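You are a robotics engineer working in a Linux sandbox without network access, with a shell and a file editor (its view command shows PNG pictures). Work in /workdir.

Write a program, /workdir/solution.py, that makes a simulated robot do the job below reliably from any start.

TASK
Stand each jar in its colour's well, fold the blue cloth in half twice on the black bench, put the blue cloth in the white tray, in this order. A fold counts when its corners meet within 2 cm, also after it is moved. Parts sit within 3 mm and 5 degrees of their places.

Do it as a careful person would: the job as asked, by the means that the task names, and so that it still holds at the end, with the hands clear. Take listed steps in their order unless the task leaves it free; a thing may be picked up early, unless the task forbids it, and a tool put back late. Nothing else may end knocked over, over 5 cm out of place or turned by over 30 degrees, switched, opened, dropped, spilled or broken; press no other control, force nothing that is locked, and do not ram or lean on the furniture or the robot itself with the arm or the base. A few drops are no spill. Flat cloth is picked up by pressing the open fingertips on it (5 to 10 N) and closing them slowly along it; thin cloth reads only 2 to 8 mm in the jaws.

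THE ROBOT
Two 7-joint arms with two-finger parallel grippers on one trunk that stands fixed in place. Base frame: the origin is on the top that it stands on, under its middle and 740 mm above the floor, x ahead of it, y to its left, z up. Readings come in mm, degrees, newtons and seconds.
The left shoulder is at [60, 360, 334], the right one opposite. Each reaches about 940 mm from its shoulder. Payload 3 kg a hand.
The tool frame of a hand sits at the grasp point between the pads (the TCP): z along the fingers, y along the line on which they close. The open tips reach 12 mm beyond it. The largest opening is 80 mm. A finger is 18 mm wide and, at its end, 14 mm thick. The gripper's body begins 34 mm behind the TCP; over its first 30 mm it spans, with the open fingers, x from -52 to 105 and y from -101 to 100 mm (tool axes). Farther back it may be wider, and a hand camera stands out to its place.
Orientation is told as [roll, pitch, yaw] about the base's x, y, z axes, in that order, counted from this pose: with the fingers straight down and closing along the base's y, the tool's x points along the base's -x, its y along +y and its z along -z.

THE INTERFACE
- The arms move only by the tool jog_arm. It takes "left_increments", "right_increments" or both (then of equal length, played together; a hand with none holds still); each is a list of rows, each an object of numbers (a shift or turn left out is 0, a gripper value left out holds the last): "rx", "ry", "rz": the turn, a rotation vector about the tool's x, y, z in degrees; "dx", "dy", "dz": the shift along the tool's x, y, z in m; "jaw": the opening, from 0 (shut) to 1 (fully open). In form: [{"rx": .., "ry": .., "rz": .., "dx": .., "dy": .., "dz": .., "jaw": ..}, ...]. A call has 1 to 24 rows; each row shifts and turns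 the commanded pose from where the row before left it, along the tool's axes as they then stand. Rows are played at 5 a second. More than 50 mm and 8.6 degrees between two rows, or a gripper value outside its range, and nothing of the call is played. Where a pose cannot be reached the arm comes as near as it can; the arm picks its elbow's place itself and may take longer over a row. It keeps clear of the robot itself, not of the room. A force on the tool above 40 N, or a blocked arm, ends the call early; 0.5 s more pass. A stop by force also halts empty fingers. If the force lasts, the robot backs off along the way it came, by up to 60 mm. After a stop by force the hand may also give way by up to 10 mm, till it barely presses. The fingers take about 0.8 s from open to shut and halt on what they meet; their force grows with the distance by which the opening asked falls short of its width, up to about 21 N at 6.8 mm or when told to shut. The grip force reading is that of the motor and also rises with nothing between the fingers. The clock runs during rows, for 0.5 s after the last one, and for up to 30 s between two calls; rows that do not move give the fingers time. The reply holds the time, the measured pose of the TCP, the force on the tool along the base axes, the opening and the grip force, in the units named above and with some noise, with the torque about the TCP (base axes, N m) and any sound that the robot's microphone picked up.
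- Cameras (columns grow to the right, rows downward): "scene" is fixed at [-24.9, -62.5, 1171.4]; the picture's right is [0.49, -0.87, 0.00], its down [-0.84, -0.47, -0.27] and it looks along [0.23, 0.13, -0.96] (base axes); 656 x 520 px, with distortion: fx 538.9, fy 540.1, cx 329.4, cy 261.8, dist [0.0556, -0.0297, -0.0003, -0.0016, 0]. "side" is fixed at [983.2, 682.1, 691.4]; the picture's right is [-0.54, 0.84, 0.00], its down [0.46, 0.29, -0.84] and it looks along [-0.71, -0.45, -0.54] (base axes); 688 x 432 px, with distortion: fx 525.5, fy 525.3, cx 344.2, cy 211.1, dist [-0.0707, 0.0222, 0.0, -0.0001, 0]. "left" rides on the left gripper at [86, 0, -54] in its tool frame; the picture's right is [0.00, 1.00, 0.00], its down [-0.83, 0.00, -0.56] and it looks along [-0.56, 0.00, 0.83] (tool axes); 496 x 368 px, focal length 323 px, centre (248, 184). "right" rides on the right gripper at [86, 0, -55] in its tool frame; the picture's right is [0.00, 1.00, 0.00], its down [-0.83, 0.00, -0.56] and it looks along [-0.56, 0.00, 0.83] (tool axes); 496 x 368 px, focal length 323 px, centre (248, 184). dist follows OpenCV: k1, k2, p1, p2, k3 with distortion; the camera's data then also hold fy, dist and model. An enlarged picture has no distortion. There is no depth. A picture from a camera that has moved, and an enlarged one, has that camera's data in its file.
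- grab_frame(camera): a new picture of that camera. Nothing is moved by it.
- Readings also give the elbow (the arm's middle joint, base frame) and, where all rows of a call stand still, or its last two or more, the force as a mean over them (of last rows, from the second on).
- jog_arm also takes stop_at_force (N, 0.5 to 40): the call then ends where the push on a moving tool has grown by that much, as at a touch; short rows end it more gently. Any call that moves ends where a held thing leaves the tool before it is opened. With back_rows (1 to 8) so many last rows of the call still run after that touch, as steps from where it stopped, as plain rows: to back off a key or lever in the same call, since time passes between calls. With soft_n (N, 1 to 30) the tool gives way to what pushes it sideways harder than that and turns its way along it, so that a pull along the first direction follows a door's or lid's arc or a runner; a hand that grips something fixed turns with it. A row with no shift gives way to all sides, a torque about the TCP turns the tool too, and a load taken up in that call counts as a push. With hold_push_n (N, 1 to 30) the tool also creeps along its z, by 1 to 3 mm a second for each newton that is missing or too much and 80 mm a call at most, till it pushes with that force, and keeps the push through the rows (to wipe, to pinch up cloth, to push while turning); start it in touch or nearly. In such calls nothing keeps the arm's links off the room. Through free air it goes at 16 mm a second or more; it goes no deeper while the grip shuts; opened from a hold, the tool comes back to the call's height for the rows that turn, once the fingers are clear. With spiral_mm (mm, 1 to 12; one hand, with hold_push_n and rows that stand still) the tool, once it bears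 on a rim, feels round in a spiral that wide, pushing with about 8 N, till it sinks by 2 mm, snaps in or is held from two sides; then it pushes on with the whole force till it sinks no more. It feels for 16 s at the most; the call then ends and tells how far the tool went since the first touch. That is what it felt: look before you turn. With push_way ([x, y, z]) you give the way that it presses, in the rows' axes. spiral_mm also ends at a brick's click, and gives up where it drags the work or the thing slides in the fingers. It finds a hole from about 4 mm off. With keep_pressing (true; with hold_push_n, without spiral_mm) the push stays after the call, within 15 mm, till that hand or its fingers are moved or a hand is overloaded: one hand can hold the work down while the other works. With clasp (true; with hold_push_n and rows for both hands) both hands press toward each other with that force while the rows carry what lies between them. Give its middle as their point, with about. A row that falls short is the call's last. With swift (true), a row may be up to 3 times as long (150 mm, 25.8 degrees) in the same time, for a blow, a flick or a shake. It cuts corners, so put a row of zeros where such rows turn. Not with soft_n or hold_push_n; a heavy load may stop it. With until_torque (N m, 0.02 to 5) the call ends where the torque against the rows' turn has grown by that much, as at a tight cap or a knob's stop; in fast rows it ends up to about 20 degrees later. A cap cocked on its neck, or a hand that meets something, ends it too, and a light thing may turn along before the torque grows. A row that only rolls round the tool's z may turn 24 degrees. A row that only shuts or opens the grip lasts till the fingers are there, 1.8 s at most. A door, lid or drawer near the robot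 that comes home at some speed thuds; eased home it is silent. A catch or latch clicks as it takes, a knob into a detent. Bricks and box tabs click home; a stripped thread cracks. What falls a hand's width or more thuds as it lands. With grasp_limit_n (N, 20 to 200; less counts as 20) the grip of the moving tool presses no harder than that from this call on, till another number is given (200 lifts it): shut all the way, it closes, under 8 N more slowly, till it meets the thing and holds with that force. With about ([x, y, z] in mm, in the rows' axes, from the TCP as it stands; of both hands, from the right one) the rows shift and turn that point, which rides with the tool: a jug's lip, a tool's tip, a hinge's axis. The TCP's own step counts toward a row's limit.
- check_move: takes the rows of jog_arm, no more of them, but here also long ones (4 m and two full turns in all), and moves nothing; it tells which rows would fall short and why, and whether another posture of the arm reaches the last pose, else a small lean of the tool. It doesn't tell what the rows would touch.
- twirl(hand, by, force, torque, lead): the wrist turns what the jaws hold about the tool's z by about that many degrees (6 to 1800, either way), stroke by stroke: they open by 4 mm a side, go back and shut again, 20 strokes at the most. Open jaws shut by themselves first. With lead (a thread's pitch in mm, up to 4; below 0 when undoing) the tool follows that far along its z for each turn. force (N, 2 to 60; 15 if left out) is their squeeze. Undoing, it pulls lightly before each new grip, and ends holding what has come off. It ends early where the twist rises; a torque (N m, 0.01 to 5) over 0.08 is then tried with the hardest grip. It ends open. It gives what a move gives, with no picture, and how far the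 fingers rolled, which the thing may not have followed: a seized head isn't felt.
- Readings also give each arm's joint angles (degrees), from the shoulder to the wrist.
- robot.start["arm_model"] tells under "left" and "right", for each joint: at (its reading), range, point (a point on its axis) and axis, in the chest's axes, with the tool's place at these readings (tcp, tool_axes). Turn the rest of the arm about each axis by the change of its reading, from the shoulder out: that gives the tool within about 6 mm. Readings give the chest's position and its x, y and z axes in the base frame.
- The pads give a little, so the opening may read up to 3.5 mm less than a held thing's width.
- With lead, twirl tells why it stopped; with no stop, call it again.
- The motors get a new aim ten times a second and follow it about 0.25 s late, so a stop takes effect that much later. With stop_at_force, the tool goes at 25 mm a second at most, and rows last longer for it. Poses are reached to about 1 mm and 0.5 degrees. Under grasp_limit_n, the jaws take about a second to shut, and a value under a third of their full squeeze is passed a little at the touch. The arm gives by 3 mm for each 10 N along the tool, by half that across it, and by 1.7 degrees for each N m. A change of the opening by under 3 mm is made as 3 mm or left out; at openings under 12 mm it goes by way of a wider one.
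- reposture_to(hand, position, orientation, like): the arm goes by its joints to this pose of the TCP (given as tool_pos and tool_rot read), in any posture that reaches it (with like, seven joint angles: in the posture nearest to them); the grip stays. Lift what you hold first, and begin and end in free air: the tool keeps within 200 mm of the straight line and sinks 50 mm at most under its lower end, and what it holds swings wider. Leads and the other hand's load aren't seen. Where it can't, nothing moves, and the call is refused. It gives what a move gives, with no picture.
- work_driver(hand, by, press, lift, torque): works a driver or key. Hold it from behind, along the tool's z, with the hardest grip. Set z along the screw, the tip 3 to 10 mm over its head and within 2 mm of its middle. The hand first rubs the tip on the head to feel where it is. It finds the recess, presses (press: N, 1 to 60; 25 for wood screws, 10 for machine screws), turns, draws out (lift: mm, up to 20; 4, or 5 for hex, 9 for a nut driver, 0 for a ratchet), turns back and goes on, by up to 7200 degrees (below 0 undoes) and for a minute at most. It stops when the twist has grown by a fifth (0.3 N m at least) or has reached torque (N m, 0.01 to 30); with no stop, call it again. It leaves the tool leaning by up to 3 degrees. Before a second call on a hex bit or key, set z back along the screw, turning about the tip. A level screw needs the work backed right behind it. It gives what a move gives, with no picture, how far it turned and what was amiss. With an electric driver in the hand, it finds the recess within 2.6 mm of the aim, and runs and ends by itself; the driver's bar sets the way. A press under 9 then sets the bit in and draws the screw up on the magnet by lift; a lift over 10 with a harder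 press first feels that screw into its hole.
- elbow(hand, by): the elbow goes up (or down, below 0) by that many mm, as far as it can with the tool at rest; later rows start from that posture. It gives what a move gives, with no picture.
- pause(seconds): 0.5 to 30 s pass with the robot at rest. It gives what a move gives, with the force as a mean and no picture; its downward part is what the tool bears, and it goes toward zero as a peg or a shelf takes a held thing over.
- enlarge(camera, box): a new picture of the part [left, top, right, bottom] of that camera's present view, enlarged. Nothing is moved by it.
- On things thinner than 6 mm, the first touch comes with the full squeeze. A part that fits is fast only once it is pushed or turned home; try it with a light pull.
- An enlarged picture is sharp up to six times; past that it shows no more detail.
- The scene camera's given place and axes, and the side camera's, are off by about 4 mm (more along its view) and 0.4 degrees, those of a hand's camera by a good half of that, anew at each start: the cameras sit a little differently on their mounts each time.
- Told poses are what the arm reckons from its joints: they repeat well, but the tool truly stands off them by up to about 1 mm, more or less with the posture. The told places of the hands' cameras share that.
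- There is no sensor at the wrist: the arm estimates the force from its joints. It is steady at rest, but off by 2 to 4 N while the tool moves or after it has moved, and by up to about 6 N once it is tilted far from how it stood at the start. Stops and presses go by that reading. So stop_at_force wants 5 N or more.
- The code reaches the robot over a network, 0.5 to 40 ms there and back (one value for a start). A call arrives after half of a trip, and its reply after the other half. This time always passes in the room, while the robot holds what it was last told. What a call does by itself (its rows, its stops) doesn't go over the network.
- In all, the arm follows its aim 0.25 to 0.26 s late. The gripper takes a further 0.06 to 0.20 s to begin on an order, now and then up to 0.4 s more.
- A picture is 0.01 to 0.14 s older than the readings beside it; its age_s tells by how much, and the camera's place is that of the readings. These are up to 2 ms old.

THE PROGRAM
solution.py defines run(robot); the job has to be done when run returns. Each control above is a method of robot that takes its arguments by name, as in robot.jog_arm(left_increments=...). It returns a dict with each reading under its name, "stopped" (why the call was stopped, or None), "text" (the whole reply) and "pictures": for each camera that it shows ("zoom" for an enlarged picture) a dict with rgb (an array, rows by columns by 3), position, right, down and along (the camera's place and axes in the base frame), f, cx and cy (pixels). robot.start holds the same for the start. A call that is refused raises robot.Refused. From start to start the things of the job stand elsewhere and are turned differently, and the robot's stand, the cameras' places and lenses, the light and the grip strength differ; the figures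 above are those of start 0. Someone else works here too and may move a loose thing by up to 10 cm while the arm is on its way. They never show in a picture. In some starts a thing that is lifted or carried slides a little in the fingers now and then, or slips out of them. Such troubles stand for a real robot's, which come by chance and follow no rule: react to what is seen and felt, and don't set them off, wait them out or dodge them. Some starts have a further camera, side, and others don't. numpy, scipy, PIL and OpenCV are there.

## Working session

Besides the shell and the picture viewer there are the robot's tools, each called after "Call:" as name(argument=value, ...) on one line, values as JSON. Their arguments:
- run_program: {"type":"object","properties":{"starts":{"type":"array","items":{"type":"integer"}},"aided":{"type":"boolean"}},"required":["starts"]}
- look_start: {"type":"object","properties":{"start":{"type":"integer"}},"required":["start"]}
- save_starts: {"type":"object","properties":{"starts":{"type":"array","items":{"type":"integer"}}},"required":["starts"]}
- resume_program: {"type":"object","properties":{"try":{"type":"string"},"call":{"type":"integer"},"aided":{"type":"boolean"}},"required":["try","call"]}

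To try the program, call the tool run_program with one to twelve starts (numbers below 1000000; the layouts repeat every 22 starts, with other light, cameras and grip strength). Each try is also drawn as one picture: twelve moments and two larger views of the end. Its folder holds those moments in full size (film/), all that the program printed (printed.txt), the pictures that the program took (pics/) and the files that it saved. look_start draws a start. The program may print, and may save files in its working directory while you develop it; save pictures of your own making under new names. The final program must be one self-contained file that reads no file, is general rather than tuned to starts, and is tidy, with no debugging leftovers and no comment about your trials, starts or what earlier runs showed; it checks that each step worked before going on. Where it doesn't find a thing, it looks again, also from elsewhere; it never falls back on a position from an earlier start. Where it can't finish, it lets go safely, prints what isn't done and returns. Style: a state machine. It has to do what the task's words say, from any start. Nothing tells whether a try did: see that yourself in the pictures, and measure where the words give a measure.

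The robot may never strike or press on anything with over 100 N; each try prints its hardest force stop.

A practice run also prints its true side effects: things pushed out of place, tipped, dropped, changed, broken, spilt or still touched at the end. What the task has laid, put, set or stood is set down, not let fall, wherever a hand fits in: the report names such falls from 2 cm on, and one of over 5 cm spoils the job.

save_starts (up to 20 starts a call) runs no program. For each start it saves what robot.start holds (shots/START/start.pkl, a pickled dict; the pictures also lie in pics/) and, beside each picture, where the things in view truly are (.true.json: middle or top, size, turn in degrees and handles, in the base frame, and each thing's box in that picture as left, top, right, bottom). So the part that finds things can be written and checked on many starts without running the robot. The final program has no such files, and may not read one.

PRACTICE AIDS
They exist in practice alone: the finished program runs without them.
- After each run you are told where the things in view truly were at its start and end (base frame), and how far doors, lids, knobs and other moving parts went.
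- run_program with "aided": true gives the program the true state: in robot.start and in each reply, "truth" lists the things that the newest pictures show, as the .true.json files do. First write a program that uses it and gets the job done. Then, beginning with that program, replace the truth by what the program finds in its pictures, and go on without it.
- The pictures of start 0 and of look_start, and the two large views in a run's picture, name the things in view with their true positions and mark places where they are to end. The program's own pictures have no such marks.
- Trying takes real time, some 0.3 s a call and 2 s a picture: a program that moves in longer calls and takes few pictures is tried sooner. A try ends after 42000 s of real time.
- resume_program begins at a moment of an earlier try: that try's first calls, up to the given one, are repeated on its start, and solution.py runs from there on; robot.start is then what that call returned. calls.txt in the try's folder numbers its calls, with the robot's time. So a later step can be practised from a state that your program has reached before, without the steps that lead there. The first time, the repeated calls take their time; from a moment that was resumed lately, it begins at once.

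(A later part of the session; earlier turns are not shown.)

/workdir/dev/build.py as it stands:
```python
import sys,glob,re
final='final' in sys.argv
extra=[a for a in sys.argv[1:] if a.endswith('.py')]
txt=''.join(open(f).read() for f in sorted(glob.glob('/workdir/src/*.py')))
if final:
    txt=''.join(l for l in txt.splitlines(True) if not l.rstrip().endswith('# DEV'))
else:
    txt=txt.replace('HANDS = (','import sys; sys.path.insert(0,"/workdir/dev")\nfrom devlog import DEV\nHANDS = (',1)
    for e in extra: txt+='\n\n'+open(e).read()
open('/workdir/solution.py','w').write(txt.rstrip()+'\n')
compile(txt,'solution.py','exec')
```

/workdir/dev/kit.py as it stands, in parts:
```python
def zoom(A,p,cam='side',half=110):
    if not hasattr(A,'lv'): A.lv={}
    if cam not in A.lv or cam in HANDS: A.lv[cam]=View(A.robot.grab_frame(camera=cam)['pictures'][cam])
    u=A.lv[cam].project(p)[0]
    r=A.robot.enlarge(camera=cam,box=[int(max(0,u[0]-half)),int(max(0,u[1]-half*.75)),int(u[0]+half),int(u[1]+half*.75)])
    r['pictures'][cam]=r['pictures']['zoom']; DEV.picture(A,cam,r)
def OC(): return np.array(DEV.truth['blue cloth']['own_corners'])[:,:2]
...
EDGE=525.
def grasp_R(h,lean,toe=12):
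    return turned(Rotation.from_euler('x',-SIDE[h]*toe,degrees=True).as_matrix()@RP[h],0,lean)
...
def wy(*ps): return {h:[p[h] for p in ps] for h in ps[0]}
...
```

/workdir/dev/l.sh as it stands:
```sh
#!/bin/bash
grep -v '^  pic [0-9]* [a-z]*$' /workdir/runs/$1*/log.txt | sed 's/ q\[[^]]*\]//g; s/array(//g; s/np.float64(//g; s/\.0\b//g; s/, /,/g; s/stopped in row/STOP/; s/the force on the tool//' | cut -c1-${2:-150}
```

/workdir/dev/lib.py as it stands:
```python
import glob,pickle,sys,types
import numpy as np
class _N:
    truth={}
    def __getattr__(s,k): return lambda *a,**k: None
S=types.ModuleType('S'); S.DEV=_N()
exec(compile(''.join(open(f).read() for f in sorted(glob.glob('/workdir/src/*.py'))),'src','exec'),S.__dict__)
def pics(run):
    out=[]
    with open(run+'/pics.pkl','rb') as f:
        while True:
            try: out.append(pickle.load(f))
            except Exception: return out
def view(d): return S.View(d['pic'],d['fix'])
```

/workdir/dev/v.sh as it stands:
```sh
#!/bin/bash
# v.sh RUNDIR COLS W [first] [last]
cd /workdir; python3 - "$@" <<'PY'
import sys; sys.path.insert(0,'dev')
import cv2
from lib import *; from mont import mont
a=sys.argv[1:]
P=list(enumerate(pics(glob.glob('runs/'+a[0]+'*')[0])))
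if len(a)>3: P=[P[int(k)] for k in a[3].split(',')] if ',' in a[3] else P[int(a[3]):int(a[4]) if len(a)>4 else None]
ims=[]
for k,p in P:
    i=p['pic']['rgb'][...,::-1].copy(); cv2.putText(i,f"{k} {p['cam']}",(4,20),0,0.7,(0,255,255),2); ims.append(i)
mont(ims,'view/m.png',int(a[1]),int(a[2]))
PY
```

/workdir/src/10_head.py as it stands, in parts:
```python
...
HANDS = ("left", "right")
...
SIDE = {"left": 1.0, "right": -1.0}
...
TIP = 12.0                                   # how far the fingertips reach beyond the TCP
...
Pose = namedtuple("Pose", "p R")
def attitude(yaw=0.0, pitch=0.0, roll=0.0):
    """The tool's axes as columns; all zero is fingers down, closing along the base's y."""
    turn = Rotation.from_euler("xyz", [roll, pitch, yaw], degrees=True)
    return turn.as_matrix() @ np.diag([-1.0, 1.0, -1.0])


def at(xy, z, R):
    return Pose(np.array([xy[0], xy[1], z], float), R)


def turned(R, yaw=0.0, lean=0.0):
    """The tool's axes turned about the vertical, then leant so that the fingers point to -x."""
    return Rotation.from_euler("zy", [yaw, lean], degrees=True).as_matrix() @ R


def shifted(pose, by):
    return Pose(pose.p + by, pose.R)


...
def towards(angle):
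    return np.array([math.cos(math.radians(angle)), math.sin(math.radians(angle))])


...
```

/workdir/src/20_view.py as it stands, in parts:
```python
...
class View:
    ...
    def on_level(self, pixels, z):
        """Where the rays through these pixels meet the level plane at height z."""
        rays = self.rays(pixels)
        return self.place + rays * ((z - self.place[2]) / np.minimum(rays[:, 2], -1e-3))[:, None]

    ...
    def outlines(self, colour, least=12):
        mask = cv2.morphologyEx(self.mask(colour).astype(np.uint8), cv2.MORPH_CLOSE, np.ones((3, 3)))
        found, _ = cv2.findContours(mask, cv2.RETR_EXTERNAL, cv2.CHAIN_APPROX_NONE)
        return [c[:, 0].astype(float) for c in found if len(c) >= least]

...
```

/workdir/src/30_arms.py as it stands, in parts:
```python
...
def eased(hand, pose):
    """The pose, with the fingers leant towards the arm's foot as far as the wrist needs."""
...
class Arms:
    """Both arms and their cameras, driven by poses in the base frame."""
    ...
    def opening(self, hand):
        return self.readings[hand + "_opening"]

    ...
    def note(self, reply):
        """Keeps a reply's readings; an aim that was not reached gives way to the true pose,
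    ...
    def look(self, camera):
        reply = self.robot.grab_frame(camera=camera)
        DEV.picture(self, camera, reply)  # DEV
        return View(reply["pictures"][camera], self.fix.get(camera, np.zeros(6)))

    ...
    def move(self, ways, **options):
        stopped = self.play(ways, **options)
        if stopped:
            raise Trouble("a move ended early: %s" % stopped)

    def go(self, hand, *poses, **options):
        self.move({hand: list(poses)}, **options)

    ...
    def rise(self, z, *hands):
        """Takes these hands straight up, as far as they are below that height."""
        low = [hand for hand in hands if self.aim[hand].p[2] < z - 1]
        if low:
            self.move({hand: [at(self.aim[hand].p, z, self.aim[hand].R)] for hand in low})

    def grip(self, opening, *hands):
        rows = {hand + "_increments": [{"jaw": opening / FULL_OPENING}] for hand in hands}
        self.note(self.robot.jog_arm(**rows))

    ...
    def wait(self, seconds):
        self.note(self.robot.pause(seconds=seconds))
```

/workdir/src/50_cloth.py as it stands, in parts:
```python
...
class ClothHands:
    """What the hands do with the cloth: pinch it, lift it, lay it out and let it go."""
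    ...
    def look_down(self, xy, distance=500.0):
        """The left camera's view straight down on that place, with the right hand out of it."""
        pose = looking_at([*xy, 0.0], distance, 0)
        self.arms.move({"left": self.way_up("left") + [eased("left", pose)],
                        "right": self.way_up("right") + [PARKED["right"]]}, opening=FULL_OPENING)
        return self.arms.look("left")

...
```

View /workdir/view/m.png

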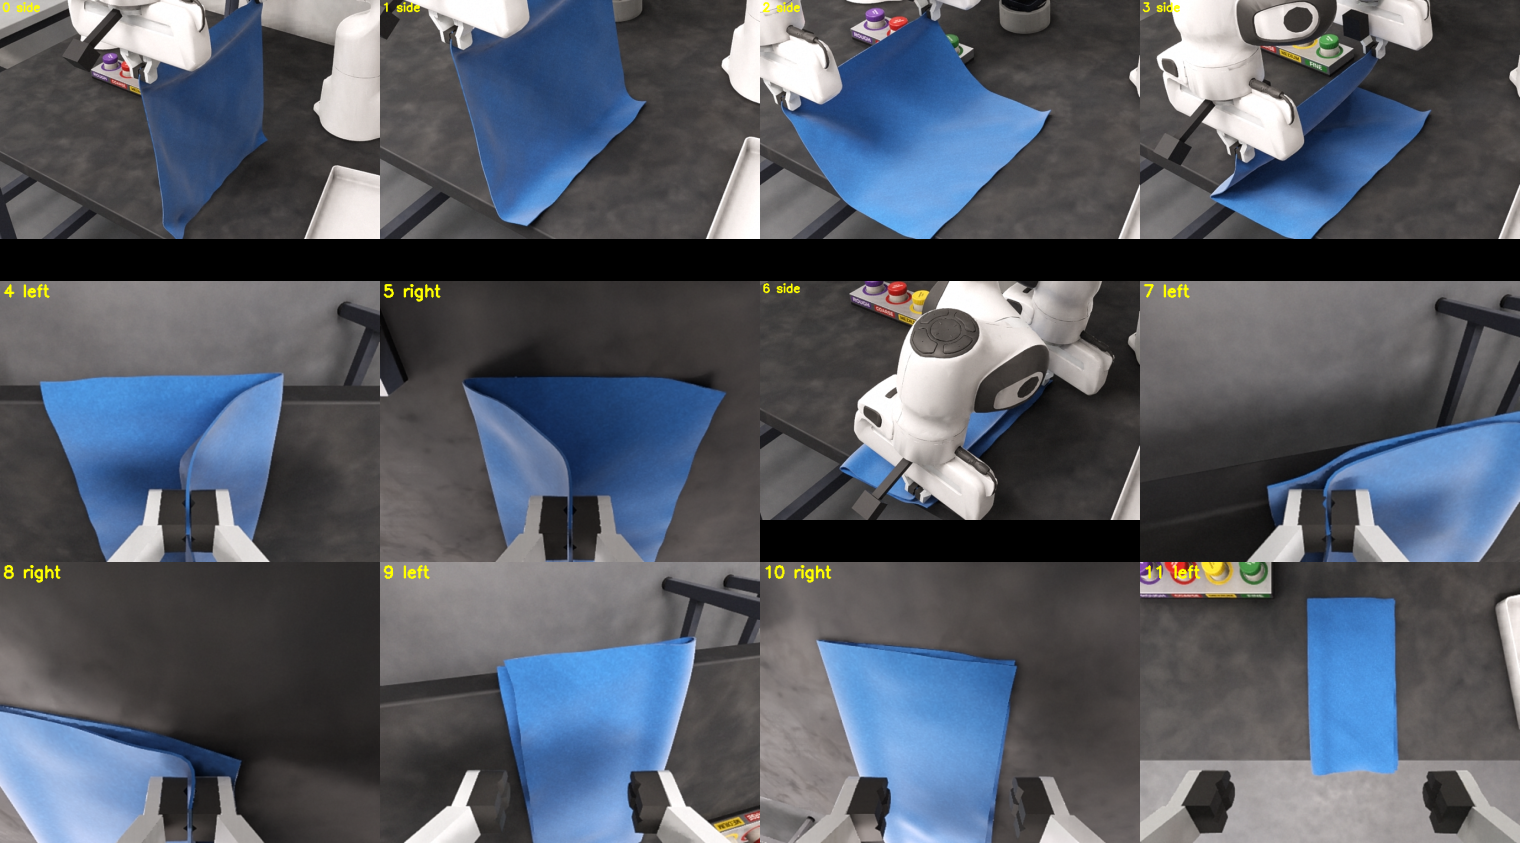

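```bash
cd /workdir; tail -3 runs/026_start0/calls.txt; python3 - <<'E'
import json,glob,numpy as np
for s in range(22):
    t={}
    for f in glob.glob(f'shots/{s}/pics/*.true.json'):
        d=json.load(open(f)); d=d if isinstance(d,list) else d.get('things',d)
        for x in d: t[x['name']]=x
    tr=t['white tray']; m=tr['middle']; c=t['blue cloth']
    print(s,m[:2],[v for k,v in tr.items() if 'turn' in k],round(np.hypot(m[0]-60,m[1]-360)),np.round(c['own_corners']).astype(int).tolist())
E
cat >> dev/kit.py <<'E'
def tip_pose(h,xyz,lean,toe,low=0,head=90):
    R=turned(grasp_R(h,lean,toe),head-90); down=R[:,1]*-np.sign(R[2,1]) if low else 0
    return Pose(np.array(xyz,float)-TIP*R[:,2]-low*down,R)
def scoop2(A,ys,toes,lean=55):
    X=EDGE+11
    P=lambda x,z,low=0:{h:tip_pose(h,(x,y,z),lean,toes[h],low) for h,y in ys.items()}
    A.move(wy({h:at(A.aim[h].p,max(105,A.aim[h].p[2]),A.aim[h].R) for h in ys},P(560,130),P(580,-32,28)),opening=56)
    A.move(wy(P(X,-32,28)),step=15)
    for h in ys: A.look(h)
    A.move(wy(P(X+1,-2,28)),step=10)
    A.grip(28,*ys); A.move(wy(P(X,2,14)),step=12)
    A.grip(0,*ys); DEV.log('scooped',[A.opening(h) for h in ys])
    for h in ys: A.look(h)
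def slide(A,xys,dx,z):
    R={h:attitude(-90*SIDE[h]) for h in xys}
    A.move({h:[at(A.aim[h].p,max(105,A.aim[h].p[2]),A.aim[h].R),at(p,105,R[h]),at(p,30,R[h])] for h,p in xys.items()},opening=30)
    A.move({h:[at(p,z,R[h])] for h,p in xys.items()},step=5)
    A.move({h:[at(np.add(p,(dx,0)),z,R[h])] for h,p in xys.items()},step=6)
    A.rise(105,*xys)
E
cat > dev/x5.py <<'E'
def run(robot):
    A=Arms(robot); H=ClothHands(A); ys={'left':221-15,'right':66+15}; toes={'left':5,'right':25}
    A.move({'left':[at((500,300),250,attitude(-90))],'right':[at((500,-100),300,attitude(90))]})
    A.note(robot.elbow(hand='right',by=200))
    scoop2(A,ys,toes)
    P=lambda x,z,lean=0:{h:eased(h,tip_pose(h,(x,y,z),lean,12)) for h,y in ys.items()}
    A.move(wy(P(500,130,30),P(490,305)),step=35); zoom(A,[490,140,150],'side',130)
    A.move(wy(P(565,305),P(565,260),P(520,255),P(345,160)),step=25); zoom(A,[450,140,60],'side',120)
    A.move(wy(P(400,135),P(470,100)),step=25); zoom(A,[450,140,60],'side',120)
    A.look('left'); A.look('right'); oc=OC(); xe=np.sort(oc[:,0])[2:].mean()+2
    A.move(wy(P(xe-42,45,15),P(xe-16,15,20)),step=15)
    A.look('left'); A.look('right')
    A.grip(50,*HANDS); A.rise(110,*HANDS); A.look('left'); A.look('right')
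    A.go('right',at((480,-150),250,attitude(60)))
    H.look_down((420,140),400)
    slide(A,{'left':(450,143)},-35,17); A.look('left')
    slide(A,{'left':(440,143)},35,17); A.look('left')
    scoop2(A,{'left':186},{'left':10})
    A.go('left',tip_pose('left',(510,186,90),30,5),tip_pose('left',(480,186,220),0,0),step=30); A.wait(0.6); zoom(A,[480,160,150],'side',110); A.look('left')
E
python3 dev/build.py dev/kit.py dev/x5.py
```

```text
221 320.5 s jog_arm
222 326.2 s jog_arm
223 326.3 s grab_frameTraceback (most recent call last):
  File "<stdin>", line 7, in <module>
KeyError: 'middle'
```

Call:
resume_program(try="026_start0", call=222, aided=true)

```text
start 0: the program ran to its end; ended at 386 s after 53 calls; force stops 0; side effects: pk cloth is still touched; picture: runs/027_start0/film.png
truly, at the start (base frame, mm): rough paste jar middle [458.0, -19.0, 22.0], turned 77.0 degrees; coarse paste jar middle [306.0, 77.0, 22.0], turned -15.0 degrees; medium paste jar middle [220.0, -320.0, 22.0], turned -169.0 degrees; fine paste jar middle [330.0, -69.0, 22.0], turned 76.0 degrees; blue cloth middle [294.0, 280.0, 19.0], its own corners [[286.0, 163.0, 1.0], [239.0, 288.0, 1.0], [284.0, 389.0, 1.0], [322.0, 305.0, 61.0]], 26% lying open; black bench top [150.0, 200.0, 0.0], turned 90.0 degrees; tray top [339.0, 538.0, 4.0], turned 101.0 degrees; white tray middle [339.0, 538.0, 15.0], turned 101.0 degrees; paste holder middle [200.0, -120.0, 12.0], turned 90.0 degrees
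truly, at the end (base frame, mm): rough paste jar middle [195.0, -210.0, 28.0], turned 62.0 degrees; coarse paste jar middle [196.0, -150.0, 28.0], turned -30.0 degrees; medium paste jar middle [196.0, -90.0, 28.0], turned -154.0 degrees; fine paste jar middle [196.0, -30.0, 28.0], turned 64.0 degrees; blue cloth middle [483.0, 152.0, 88.0], its own corners [[523.0, 224.0, 1.0], [474.0, 222.0, 234.0], [471.0, 221.0, 234.0], [515.0, 228.0, 1.0]], 16% lying open; black bench top [150.0, 200.0, 0.0], turned 90.0 degrees; tray top [339.0, 538.0, 4.0], turned 101.0 degrees; white tray middle [339.0, 538.0, 15.0], turned 101.0 degrees
```

```bash
cd /workdir; dev/l.sh 027 130; dev/v.sh 027 5 300; python3 - <<'E'
import json,glob,numpy as np
for s in range(22):
    t={}
    for f in glob.glob(f'shots/{s}/pics/*.true.json'):
        d=json.load(open(f)); d=d if isinstance(d,list) else d.get('things',d)
        for x in d: t[x['name']]=x
    tr=t['white tray']; c=t['blue cloth']
    if s==0: print(tr)
    m=[v for k,v in tr.items() if isinstance(v,list)][0]
    print(s,m[:2],[v for k,v in tr.items() if 'turn' in k or 'yaw' in k],round(np.hypot(m[0]-60,m[1]-360)),np.round(c['own_corners']).astype(int).tolist())
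E
```

```text
  t330 (273s) L [500,299,249][0,0,-90] F[-1,2,1] o79.9 R [499,-102,299][0,0,90] F[1,0,0] o79.7 
  t330.8 (2s) L [500,299,250][0,0,-90] F[-1,2,1] o79.9 R [499,-102,299][0,0,90] F[1,0,1] o79.7  right hand out of reach,approached
  t334.9 (16s) L [574,207,-2][-55,-3,-86] F[0,1,0] o56 R [573,77,-3][57,-14,69] F[-2,-1,0] o55.7 
  t336 (10s) L [529,206,-2][-55,-3,-86] F[0,-1,0] o56 R [528,77,-4][57,-14,69] F[-2,0,-2] o55.7 
  pic 0 left [[234,217,1],[548,224,0],[552,219,0],[238,218,2]] 11 0.53
  t338.2 (20s) L [530,207,28][-55,-3,-86] F[0,-1,0] o56 R [530,76,26][57,-14,69] F[-3,-1,-1] o55.7 
  t339.3 (10s) L [530,207,28][-55,-3,-86] F[0,-1,0] o28 R [530,76,26][57,-14,69] F[-1,-3,-1] o27.9 
  t340 (5s) L [537,206,20][-55,-3,-86] F[-1,0,0] o28 R [537,76,20][58,-14,69] F[-3,-3,0] o27.7 
  t341.1 (12s) L [537,206,20][-55,-3,-86] F[-1,0,1] o2.7 R [537,76,20][58,-14,69] F[-3,-3,0] o2.7 
scooped [2.7,2.7]
  pic 2 left [[234,217,1],[542,218,23],[548,210,28],[238,218,2]] 28 0.51
  t343.8 (32s) L [490,208,317][0,-12,-90] F[-1,1,-1] o2.8 R [492,79,318][0,-12,90] F[-2,1,0] o2.7 
  pic 4 side [[493,200,5],[490,221,322],[490,213,328],[480,208,14]] 329 0.08
  t347.4 (40s) L [345,208,172][-3,-10,-90] F[-1,0,2] o2.8 R [344,79,171][0,-12,90] F[0,-1,1] o2.7 
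  pic 5 side [[550,212,-30],[345,221,177],[345,213,184],[548,219,-26]] 184 0.36
  t349.6 (28s) L [470,208,112][0,-12,-90] F[-1,-1,0] o2.8 R [469,78,111][0,-12,90] F[0,0,0] o2.7 
  pic 6 side [[528,217,2],[471,221,117],[470,213,123],[522,223,1]] 124 0.25
  t351.7 (29s) L [515,208,28][-21,-12,-86] F[-2,0,6] o2.9 R [515,78,28][21,-11,85] F[-3,0,6] o3.4 
  pic 9 left [[521,218,2],[517,221,32],[518,213,39],[513,222,1]] 43 0.24
  t353.9 (24s) L [515,208,28][-21,-12,-86] F[0,0,1] o50.3 R [515,78,29][21,-11,85] F[-1,-1,0] o50.1 
  t355 (11s) L [515,207,109][-20,-11,-86] F[-1,1,0] o50.3 R [513,78,107][20,-11,86] F[0,0,-1] o50.1 
  pic 11 left [[518,224,2],[540,223,1],[540,219,3],[510,227,1]] 26 0.26
  t356.8 (6s) L [515,207,108][-20,-11,-86] F[-1,0,0] o50.3 R [480,-151,250][0,0,60] F[-1,2,2] o50.1 
  t360.9 (7s) L [462,140,306][0,34,0] F[0,3,0] o79.9 R [491,-601,399][0,0,0] F[-1,1,1] o79.9 
  t365.1 (12s) L [449,143,30][0,0,-90] F[-1,0,2] o29.5 R [491,-601,399][0,0,0] F[0,1,1] o79.9 
  t366.2 (13s) L [449,143,17][0,0,-90] F[0,2,2] o29.4 R [491,-601,399][0,0,0] F[0,1,1] o79.9 
  t367.9 (17s) L [414,143,17][0,0,-90] F[-1,0,4] o29.3 R [491,-601,399][0,0,0] F[-1,1,1] o79.9 
  t368.9 (9s) L [414,143,105][0,0,-90] F[-1,0,0] o29.5 R [491,-600,399][0,0,0] F[0,1,1] o79.9 
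  pic 14 left [[486,221,2],[508,220,2],[508,216,4],[478,224,1]] 25 0.26
  t370.3 (5s) L [439,144,30][0,0,-90] F[-2,0,0] o29.5 R [491,-601,399][0,0,0] F[0,1,1] o79.9 
  t371.4 (10s) L [440,143,17][0,0,-90] F[-1,1,2] o29.5 R [491,-601,399][0,0,0] F[0,1,1] o79.9 
  t373.1 (19s) L [475,144,17][0,0,-90] F[-2,1,3] o29.4 R [491,-601,399][0,0,0] F[0,1,1] o79.9 
  t374.1 (7s) L [474,144,104][0,0,-90] F[-2,2,0] o29.5 R [491,-601,399][0,0,0] F[0,1,1] o79.9 
  pic 15 left [[518,222,3],[538,225,-2],[537,223,1],[510,226,1]] 25 0.27
  t376.8 (6s) L [575,188,0][-56,-6,-82] F[0,1,-1] o55.4 R [491,-601,399][0,0,0] F[0,1,1] o79.9 
  t378.1 (6s) L [529,188,-3][-55,-6,-82] F[1,1,0] o55.4 R [491,-601,399][0,0,0] F[0,1,1] o79.9 
  t379.5 (8s) L [530,188,27][-55,-6,-82] F[0,1,0] o55.4 R [491,-601,399][0,0,0] F[0,1,1] o79.9 
  t380.6 (9s) L [530,188,27][-55,-6,-82] F[0,1,0] o27.4 R [491,-601,399][0,0,0] F[0,1,1] o79.9 
  t381.3 (5s) L [537,187,20][-55,-6,-82] F[0,1,1] o27.4 R [491,-601,399][0,0,0] F[0,1,1] o79.9 
  t382.4 (9s) L [537,188,20][-55,-6,-82] F[0,1,1] o2.8 R [491,-601,399][0,0,0] F[0,1,1] o79.9 
scooped [2.8]
  pic 17 left [[518,222,2],[536,224,16],[533,223,19],[510,226,1]] 25 0.27
  t384.8 (23s) L [478,186,231][0,0,-90] F[-1,0,0] o2.8 R [491,-601,399][0,0,0] F[0,1,1] o79.9 
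  t385.9 (10s) L [478,186,231][0,0,-90] F[-1,0,0] o2.8 R [491,-601,399][0,0,0] F[0,1,1] o79.9 
  pic 18 side [[523,224,1],[474,222,234],[471,221,234],[515,228,1]] 235 0.16
{'name': 'white tray', 'centre': [339.0, 538.0, 15.0], 'size': [240.0, 240.0, 30.0], 'yaw': 101.0, 'tilt': 0, 'foot_top_z': [0.0, 30.0], 'box': [256, 0, 422, 33]}
0 [339.0, 538.0] [101.0] 331 [[286, 163, 1], [239, 288, 1], [284, 389, 1], [322, 305, 61]]Traceback (most recent call last):
  File "<stdin>", line 7, in <module>
KeyError: 'white tray'
```

View /workdir/view/m.png

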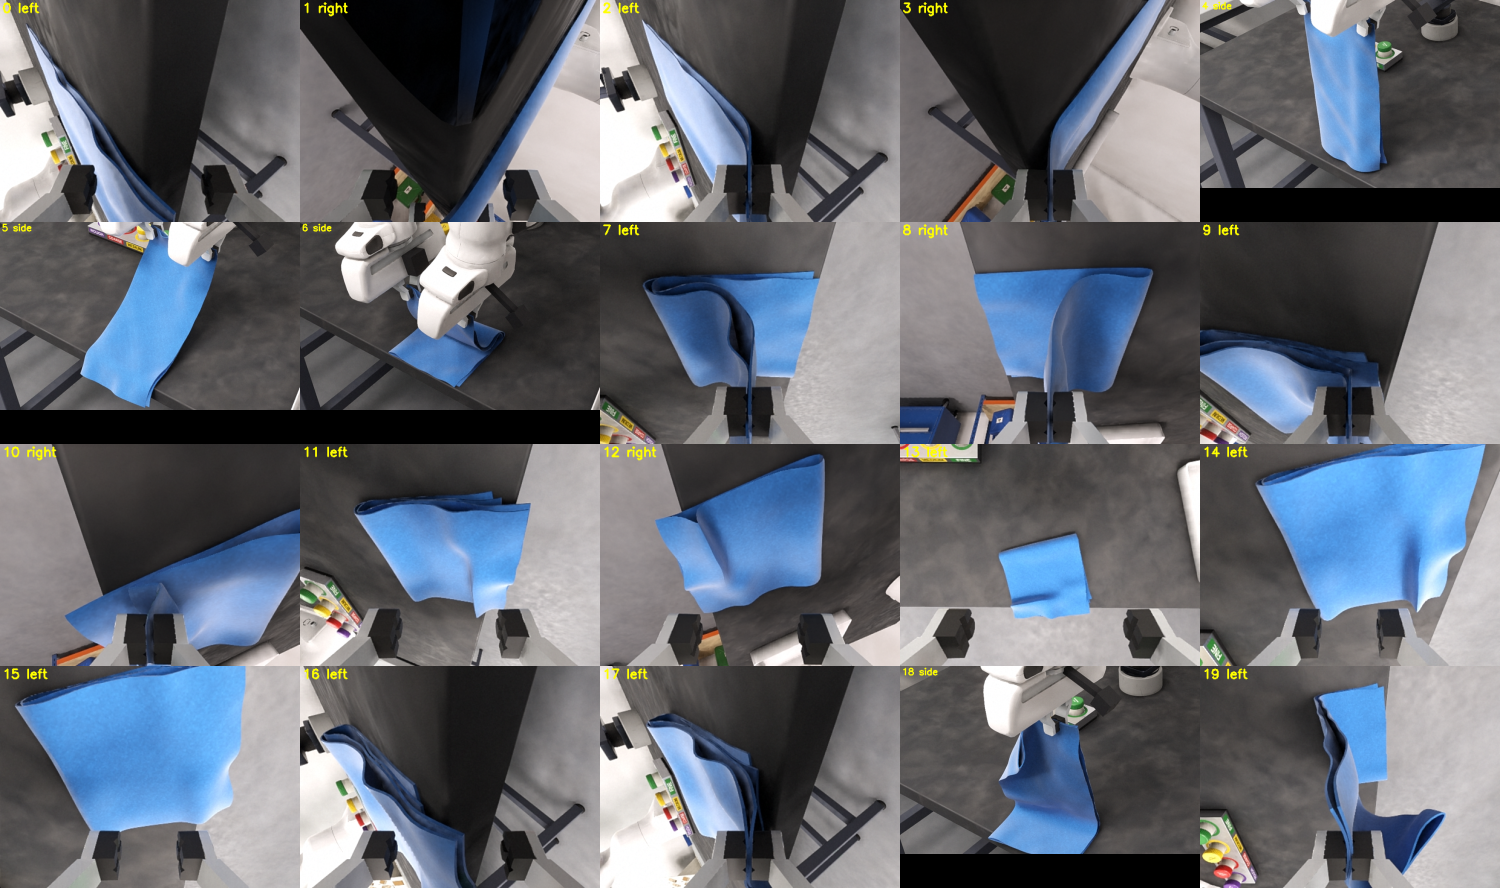

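```bash
cd /workdir; grep -n "343.8\|341.1" runs/027_start0/calls.txt; ls shots | wc -l; python3 - <<'E'
import json,glob,numpy as np
for s in range(22):
    t={}
    for f in glob.glob(f'shots/{s}/pics/*.true.json'):
        d=json.load(open(f)); d=d if isinstance(d,list) else d.get('things',d)
        for x in d: t[x['name']]=x
    tr=t.get('white tray'); c=t.get('blue cloth')
    if tr: m=tr['centre']; print(s,m[:2],tr['yaw']%90,round(np.hypot(m[0]-60,m[1]-360)),np.round(c['own_corners']).astype(int).tolist() if c else '')
    else: print(s,list(t))
E
cat >> dev/kit.py <<'E'
def lower_edge(A,h,head):
    u=towards(head-90); inw=-SIDE[h]*towards(head); p=A.aim[h].p[:2]
    view=A.look(h); pts=np.vstack([view.on_level(o,4)[:,:2] for o in view.outlines('blue',40)])-p
    s,l=pts@u,pts@inw
    v=[s[(l>a)&(l<a+8)].max() for a in range(0,40,8) if ((l>a)&(l<a+8)).any()]
    DEV.log('edge',h,np.array(v)+p@u); return np.median(v)+p@u
E
cat > dev/x5.py <<'E'
def run(robot):
    A=Arms(robot); H=ClothHands(A); ys={'left':221-15,'right':66+15}
    P=lambda x,z,lean=0:{h:eased(h,tip_pose(h,(x[h] if isinstance(x,dict) else x,y,z),lean,12)) for h,y in ys.items()}
    A.move(wy(P(565,305),P(565,260),P(520,255),P(335,115)),step=25); A.wait(0.5); zoom(A,[450,140,60],'side',120)
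    A.move(wy(P(380,110),P(425,85)),step=25); zoom(A,[450,140,60],'side',120)
    e={h:lower_edge(A,h,90) for h in HANDS}
    A.move(wy(P({h:e[h]-65 for h in e},32,20)),step=15)
    e={h:lower_edge(A,h,90) for h in HANDS}
    A.move(wy(P({h:e[h]-40 for h in e},24,28)),step=10)
    e={h:lower_edge(A,h,90) for h in HANDS}
    A.move(wy(P({h:e[h]-26 for h in e},22,30)),step=10)
    A.look('left'); A.look('right')
    A.grip(40,*HANDS); A.move({h:[shifted(A.aim[h],[40,0,40]),shifted(A.aim[h],[40,0,90])] for h in HANDS}); A.look('left'); A.look('right')
    A.go('right',at((480,-150),250,attitude(60)))
    H.look_down((420,140),400)
E
python3 dev/build.py dev/kit.py dev/x5.py
```

```text
232:232 341.1 s jog_arm
233:233 341.1 s grab_frame
235:235 343.8 s jog_arm
236:236 343.8 s grab_frame
237:237 343.8 s enlarge
40
0 [339.0, 538.0] 11.0 331 [[286, 163, 1], [239, 288, 1], [284, 389, 1], [322, 305, 61]]
1 ['rough paste jar', 'coarse paste jar', 'medium paste jar', 'fine paste jar', 'blue cloth', 'black bench', 'tray']
2 ['rough paste jar', 'coarse paste jar', 'medium paste jar', 'fine paste jar', 'blue cloth', 'black bench', 'tray', 'paste holder']
3 [331.0, 557.0] 84.0 335 [[275, 81, 1], [271, 218, 1], [353, 297, 1], [248, 239, 26]]
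4 ['rough paste jar', 'coarse paste jar', 'medium paste jar', 'fine paste jar', 'blue cloth', 'black bench', 'tray']
5 ['rough paste jar', 'coarse paste jar', 'medium paste jar', 'fine paste jar', 'blue cloth', 'black bench', 'tray']
6 [261.0, 575.0] 9.0 294 [[232, 141, 1], [253, 272, 1], [371, 316, 1], [245, 281, 27]]
7 [327.0, 513.0] 88.0 308 [[323, 128, 1], [262, 255, 1], [314, 360, 1], [240, 255, 44]]
8 ['rough paste jar', 'coarse paste jar', 'medium paste jar', 'fine paste jar', 'blue cloth', 'black bench', 'tray']
9 ['rough paste jar', 'coarse paste jar', 'medium paste jar', 'fine paste jar', 'blue cloth', 'black bench', 'tray']
10 [300.0, 508.0] 86.0 282 [[400, 98, 1], [326, 185, 1], [380, 291, 1], [288, 220, 18]]
11 [290.0, 522.0] 58.0 281 [[312, 133, 4], [310, 264, 1], [394, 348, 1], [308, 280, 45]]
12 ['rough paste jar', 'coarse paste jar', 'medium paste jar', 'fine paste jar', 'blue cloth', 'black bench', 'tray']
13 [363.0, 520.0] 82.0 343 [[317, 86, 1], [287, 211, 1], [361, 308, 1], [311, 187, 51]]
14 [302.0, 518.0] 85.0 289 [[304, 122, 1], [262, 256, 1], [320, 348, 1], [306, 327, 32]]
15 ['rough paste jar', 'coarse paste jar', 'medium paste jar', 'fine paste jar', 'blue cloth', 'black bench', 'tray']
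16 [296.0, 545.0] 61.0 300 [[231, 102, 1], [255, 242, 1], [354, 299, 1], [290, 303, 22]]
17 [224.0, 579.0] 27.0 274 [[324, 113, 1], [315, 251, 1], [412, 333, 1], [346, 311, 60]]
18 [297.0, 576.0] 87.0 321 [[336, 104, 1], [309, 231, 3], [375, 321, 1], [329, 242, 58]]
19 [373.0, 504.0] 1.0 345 [[292, 124, 1], [233, 231, 2], [285, 332, 1], [275, 230, 71]]
20 [327.0, 533.0] 80.0 318 [[308, 160, 3], [275, 294, 1], [338, 380, 1], [261, 310, 43]]
21 [370.0, 554.0] 81.0 366 [[350, 123, 1], [336, 265, 1], [414, 336, 1], [335, 333, 32]]
```

Call:
resume_program(try="027_start0", call=235, aided=true)

```text
start 0: the program ran to its end; ended at 363 s after 24 calls; force stops 0; side effects: none; picture: runs/028_start0/film.png
truly, at the start (base frame, mm): rough paste jar middle [458.0, -19.0, 22.0], turned 77.0 degrees; coarse paste jar middle [306.0, 77.0, 22.0], turned -15.0 degrees; medium paste jar middle [220.0, -320.0, 22.0], turned -169.0 degrees; fine paste jar middle [330.0, -69.0, 22.0], turned 76.0 degrees; blue cloth middle [294.0, 280.0, 19.0], its own corners [[286.0, 163.0, 1.0], [239.0, 288.0, 1.0], [284.0, 389.0, 1.0], [322.0, 305.0, 61.0]], 26% lying open; black bench top [150.0, 200.0, 0.0], turned 90.0 degrees; tray top [339.0, 538.0, 4.0], turned 101.0 degrees; white tray middle [339.0, 538.0, 15.0], turned 101.0 degrees; paste holder middle [200.0, -120.0, 12.0], turned 90.0 degrees
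truly, at the end (base frame, mm): rough paste jar middle [195.0, -210.0, 28.0], turned 62.0 degrees; coarse paste jar middle [196.0, -150.0, 28.0], turned -30.0 degrees; medium paste jar middle [196.0, -90.0, 28.0], turned -154.0 degrees; fine paste jar middle [196.0, -30.0, 28.0], turned 64.0 degrees; blue cloth middle [482.0, 142.0, 1.0], its own corners [[545.0, 205.0, -39.0], [539.0, 218.0, 8.0], [539.0, 214.0, 9.0], [540.0, 214.0, -40.0]], 27% lying open; black bench top [150.0, 200.0, 0.0], turned 90.0 degrees; tray top [339.0, 538.0, 4.0], turned 101.0 degrees
```

```bash
cd /workdir; dev/l.sh 028 130; dev/v.sh 028 5 300; python3 - <<'E'
import json,glob,numpy as np
for s in (1,2,4,5,8,9,12,15):
    t={}
    for f in glob.glob(f'shots/{s}/pics/*.true.json'):
        d=json.load(open(f)); d=d if isinstance(d,list) else d.get('things',d)
        for x in d: t[x['name']]=x
    tr=t['tray']; m=[v for v in tr.values() if isinstance(v,list)][0]; print(s,m,tr['yaw']%90,round(np.hypot(m[0]-60,m[1]-360)),np.round(t['blue cloth']['own_corners']).astype(int).tolist())
E
```

```text
  t347.9 (152s) L [335,209,127][-3,-10,-90] F[-1,1,0] o2.8 R [335,79,127][0,-12,90] F[1,-2,1] o2.7 
  t348.9 (11s) L [335,209,127][-3,-10,-90] F[-1,1,0] o2.8 R [335,79,127][0,-12,90] F[1,-1,1] o2.7 
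  pic 0 side [[540,209,-36],[336,222,132],[335,214,138],[538,217,-37]] 138 0.37
  t351 (35s) L [426,209,96][0,-12,-90] F[-1,1,0] o2.8 R [425,79,97][0,-12,90] F[0,-1,-1] o2.7 
  pic 1 side [[539,209,-37],[426,221,101],[425,214,108],[537,216,-38]] 108 0.29
edge left [533.7 533.9 533.6 532.7 531.7]
edge right [529.9 529.8 529.9 530.4 530.6]
  t352.9 (31s) L [473,209,42][-20,-11,-86] F[0,1,0] o2.8 R [469,78,43][20,-11,86] F[-1,0,0] o2.7 
  pic 4 left [[538,208,-38],[475,222,47],[476,214,53],[535,216,-38]] 54 0.28
edge left [534.9 534.6 533.8 532.  529.9]
edge right [531.  530.2 529.8 529.9 530.2]
  t354.1 (19s) L [499,209,34][-28,-11,-85] F[-1,0,0] o2.8 R [495,79,34][28,-11,84] F[-2,0,1] o2.7 
  pic 6 left [[540,207,-39],[502,221,38],[504,214,44],[536,215,-39]] 46 0.26
edge left [538.1 537.6 535.9 534.3 532.7]
  pic 7 right [[539,207,-39],[502,221,38],[504,214,44],[536,215,-39]] 46 0.26
edge right [533.8 533.6 532.9 532.4 532. ]
  t355.1 (14s) L [516,209,31][-30,-10,-84] F[-2,0,0] o2.8 R [512,78,32][30,-10,84] F[-1,-1,0] o2.7 
  pic 8 left [[543,206,-38],[518,221,35],[521,214,42],[541,215,-39]] 43 0.26
  t356.2 (12s) L [516,209,32][-31,-10,-84] F[-1,1,0] o39.8 R [512,78,32][30,-10,84] F[-1,-1,-1] o39.8 
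  t357.6 (16s) L [556,208,122][-31,-10,-84] F[-1,0,0] o39.8 R [552,78,122][30,-10,84] F[-2,-1,1] o39.8 
  pic 10 left [[546,205,-39],[539,218,8],[539,214,9],[540,213,-40]] 21 0.27
  t359.3 (10s) L [556,208,122][-31,-10,-84] F[0,0,0] o39.8 R [478,-150,250][0,0,60] F[1,2,0] o39.8 
  t363 (11s) L [461,140,307][0,34,0] F[0,-1,1] o79.8 R [490,-600,402][0,0,0] F[-1,0,1] o79.7 
  pic 12 left [[545,205,-39],[539,218,8],[539,214,9],[540,214,-40]] 21 0.27
1 [295.0, 574.0, 4.0] 59.0 318 [[333, 72, 1], [316, 200, 1], [420, 287, 1], [416, 233, 49]]
2 [296.0, 463.0, 4.0] 15.0 257 [[326, 103, 1], [266, 227, 1], [322, 335, 3], [256, 296, 43]]
4 [305.0, 498.0, 4.0] 55.0 281 [[261, 82, 1], [228, 200, 1], [238, 293, 1], [267, 243, 26]]
5 [291.0, 564.0, 4.0] 8.0 308 [[306, 86, 1], [248, 208, 1], [272, 300, 1], [255, 261, 27]]
8 [162.0, 574.0, 4.0] 71.0 237 [[289, 120, 1], [281, 258, 1], [365, 338, 1], [259, 304, 32]]
9 [237.0, 580.0, 4.0] 16.0 282 [[330, 136, 1], [271, 260, 1], [300, 352, 1], [256, 278, 39]]
12 [280.0, 550.0, 4.0] 13.0 291 [[337, 80, 1], [324, 217, 1], [396, 297, 1], [315, 281, 40]]
15 [279.0, 529.0, 4.0] 20.0 277 [[307, 49, 1], [325, 187, 1], [405, 241, 1], [403, 194, 46]]
```

View /workdir/view/m.png

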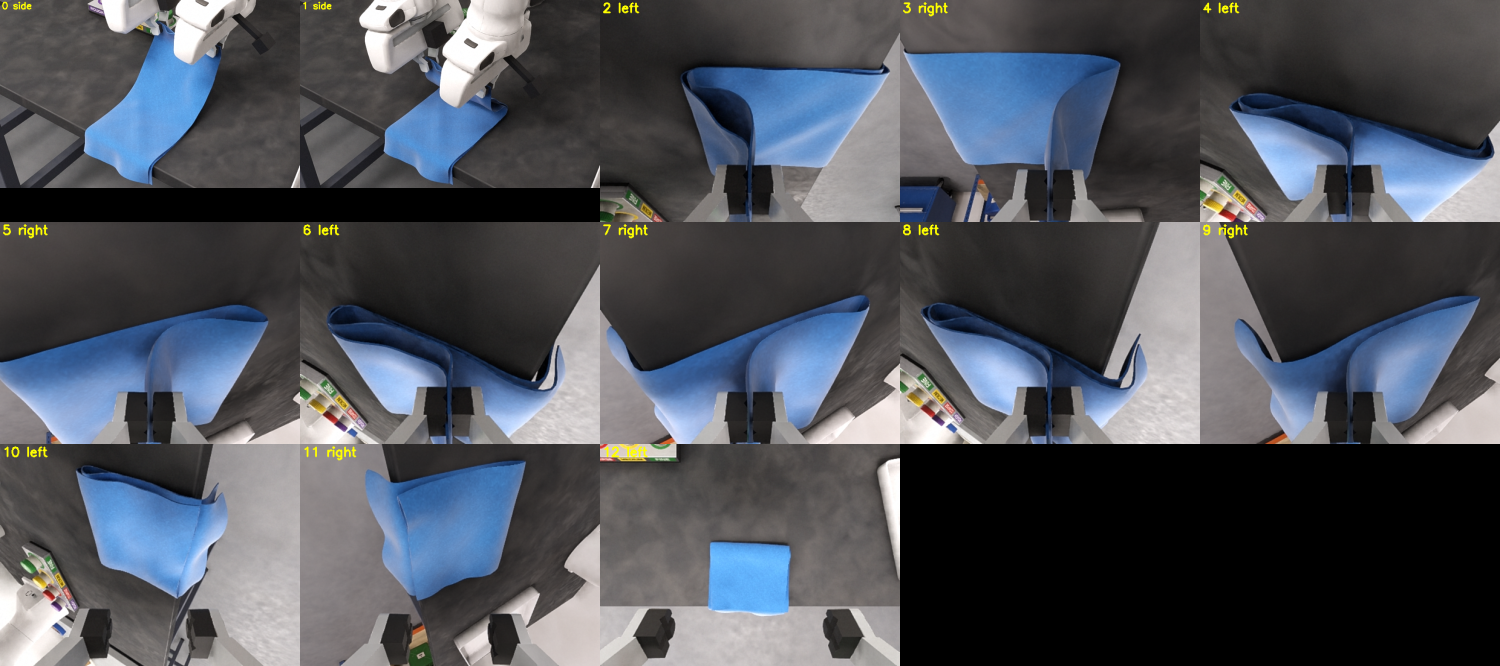

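```bash
cd /workdir; cat > dev/x5.py <<'E'
def run(robot):
    A=Arms(robot); H=ClothHands(A); ys={'left':221-15,'right':66+15}
    P=lambda x,z,lean=0:{h:eased(h,tip_pose(h,(x[h] if isinstance(x,dict) else x,y,z),lean,12)) for h,y in ys.items()}
    A.move(wy(P(565,305),P(520,275),P(425,262)),step=25); zoom(A,[450,140,60],'side',120)
    A.move(wy(P(315,135)),step=25); zoom(A,[450,140,60],'side',120)
    A.move(wy(P(355,110),P(405,80)),step=25); zoom(A,[450,140,60],'side',120)
    e={h:lower_edge(A,h,90) for h in HANDS}
    A.move(wy(P({h:e[h]-55 for h in e},28,22)),step=15)
    e={h:lower_edge(A,h,90) for h in HANDS}
    A.move(wy(P({h:e[h]-27 for h in e},22,22)),step=10)
    A.grip(40,*HANDS); A.move({h:[shifted(A.aim[h],[20,0,30]),shifted(A.aim[h],[20,0,90])] for h in HANDS}); A.look('left'); A.look('right')
    A.go('right',at((480,-150),250,attitude(60)))
    H.look_down((420,140),400); oc=OC(); xe=oc[:,0].mean(); ye=oc[:,1].mean()
    slide(A,{'left':(xe-55,ye-77)},552-xe,17); A.look('left')
    scoop2(A,{'left':ye-50},{'left':10})
    A.go('left',tip_pose('left',(510,ye-50,90),40,5),tip_pose('left',(480,ye-50,210),25,0),step=30); A.wait(0.6); zoom(A,[480,160,150],'side',110); A.look('left')
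    c=np.array([339,538.]); hd=11; u=towards(hd); n=towards(hd+90)
    T=lambda s,z,lean:eased('left',tip_pose('left',(*(c+s*u+27*n),z),lean,0,0,hd+90))
    A.go('left',T(-60,210,30),T(-60,175,30),step=30); zoom(A,[*c,50],'side',110)
    A.go('left',T(-40,135,30),step=15); zoom(A,[*c,50],'side',110)
    A.go('left',T(15,80,28),T(40,35,24),T(55,28,22),step=15); zoom(A,[*c,50],'side',110)
    A.grip(40,'left'); A.go('left',shifted(A.aim['left'],[*(15*u),30]),shifted(A.aim['left'],[*(15*u),150])); zoom(A,[*c,50],'side',110); A.look('left')
E
python3 dev/build.py dev/kit.py dev/x5.py
```

```text
(no output)
```

Call:
resume_program(try="027_start0", call=235, aided=true)

```text
start 0: the program ran to its end; ended at 395 s after 47 calls; force stops 0; side effects: none; picture: runs/029_start0/film.png
truly, at the start (base frame, mm): rough paste jar middle [458.0, -19.0, 22.0], turned 77.0 degrees; coarse paste jar middle [306.0, 77.0, 22.0], turned -15.0 degrees; medium paste jar middle [220.0, -320.0, 22.0], turned -169.0 degrees; fine paste jar middle [330.0, -69.0, 22.0], turned 76.0 degrees; blue cloth middle [294.0, 280.0, 19.0], its own corners [[286.0, 163.0, 1.0], [239.0, 288.0, 1.0], [284.0, 389.0, 1.0], [322.0, 305.0, 61.0]], 26% lying open; black bench top [150.0, 200.0, 0.0], turned 90.0 degrees; tray top [339.0, 538.0, 4.0], turned 101.0 degrees; white tray middle [339.0, 538.0, 15.0], turned 101.0 degrees; paste holder middle [200.0, -120.0, 12.0], turned 90.0 degrees
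truly, at the end (base frame, mm): rough paste jar middle [195.0, -210.0, 28.0], turned 62.0 degrees; coarse paste jar middle [196.0, -150.0, 28.0], turned -30.0 degrees; medium paste jar middle [196.0, -90.0, 28.0], turned -154.0 degrees; fine paste jar middle [196.0, -30.0, 28.0], turned 64.0 degrees; blue cloth middle [344.0, 556.0, 8.0], its own corners [[430.0, 622.0, 6.0], [418.0, 632.0, 8.0], [410.0, 630.0, 10.0], [419.0, 630.0, 5.0]], 27% lying open; black bench top [150.0, 200.0, 0.0], turned 90.0 degrees; tray top [339.0, 538.0, 4.0], turned 101.0 degrees; white tray middle [339.0, 538.0, 15.0], turned 101.0 degrees
```

```bash
cd /workdir; dev/l.sh 029 130 | grep -v 'R \[4[89].,-[56]'; dev/v.sh 029 5 300
```

```text
  t346.5 (74s) L [425,209,273][0,-12,-90] F[-2,0,2] o2.8 R [424,79,273][0,-12,90] F[0,0,0] o2.7 
  pic 0 side [[488,214,1],[425,222,278],[425,214,284],[476,221,1]] 285 0.14
WARN arms 164 [5.9 5.9]
  t348.5 (32s) L [314,209,147][-8,-7,-89] F[-2,1,1] o2.8 R [314,79,146][0,-12,90] F[0,1,1] o2.7 
  pic 1 side [[482,213,1],[316,221,152],[316,213,158],[469,221,1]] 158 0.3
  t350.5 (33s) L [406,209,91][0,-12,-90] F[0,0,1] o2.8 R [405,78,91][0,-12,90] F[0,0,1] o2.7 
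  pic 2 side [[482,213,1],[406,222,96],[405,214,102],[469,221,1]] 103 0.28
edge left [481.  480.9 481.1 481.6 482.2]
edge right [485.9 485.9 483.5 482.5 482.6]
  t352.2 (30s) L [431,209,38][-22,-11,-86] F[-1,0,0] o2.8 R [432,78,39][22,-11,85] F[-1,0,1] o2.7 
  pic 5 left [[480,209,1],[433,222,43],[435,215,49],[469,217,1]] 50 0.29
edge left [479.2 479.  478.5 477.8 478.1]
edge right [476.  476.4 475.8 476.6 476.9]
  t353.4 (21s) L [456,209,32][-22,-11,-86] F[0,0,0] o2.8 R [454,78,33][22,-11,85] F[-2,0,0] o2.7 
  t354.5 (15s) L [456,209,32][-22,-11,-86] F[0,1,-1] o39.8 R [454,78,33][22,-11,85] F[-2,0,0] o39.8 
  t355.8 (9s) L [476,209,123][-22,-11,-86] F[0,1,0] o39.8 R [474,78,122][22,-11,85] F[-1,1,-2] o39.8 
  pic 7 left [[491,208,3],[484,219,4],[479,216,6],[479,216,1]] 16 0.29
  t357.7 (6s) L [476,209,122][-22,-11,-86] F[0,1,1] o39.8 R [478,-151,250][0,0,60] F[0,1,1] o39.8 
  pic 10 left [[559,208,-3],[552,219,8],[547,216,10],[547,216,-1]] 16 0.28
scooped [4.6]
  pic 12 left [[555,206,19],[543,218,30],[538,217,30],[548,212,5]] 30 0.26
  pic 13 side [[508,195,232],[487,213,240],[485,212,236],[518,196,214]] 240 0.1
  pic 14 left [[508,195,232],[487,213,240],[485,212,236],[518,196,213]] 240 0.1
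  pic 15 side [[297,585,195],[274,601,205],[271,599,202],[307,584,174]] 205 0.11
  pic 16 side [[319,590,152],[297,606,162],[294,604,159],[329,590,132]] 162 0.13
  pic 17 side [[406,611,53],[384,623,59],[381,622,55],[410,621,35]] 59 0.24
  pic 18 side [[430,622,6],[418,632,8],[410,630,10],[419,630,5]] 25 0.27
```

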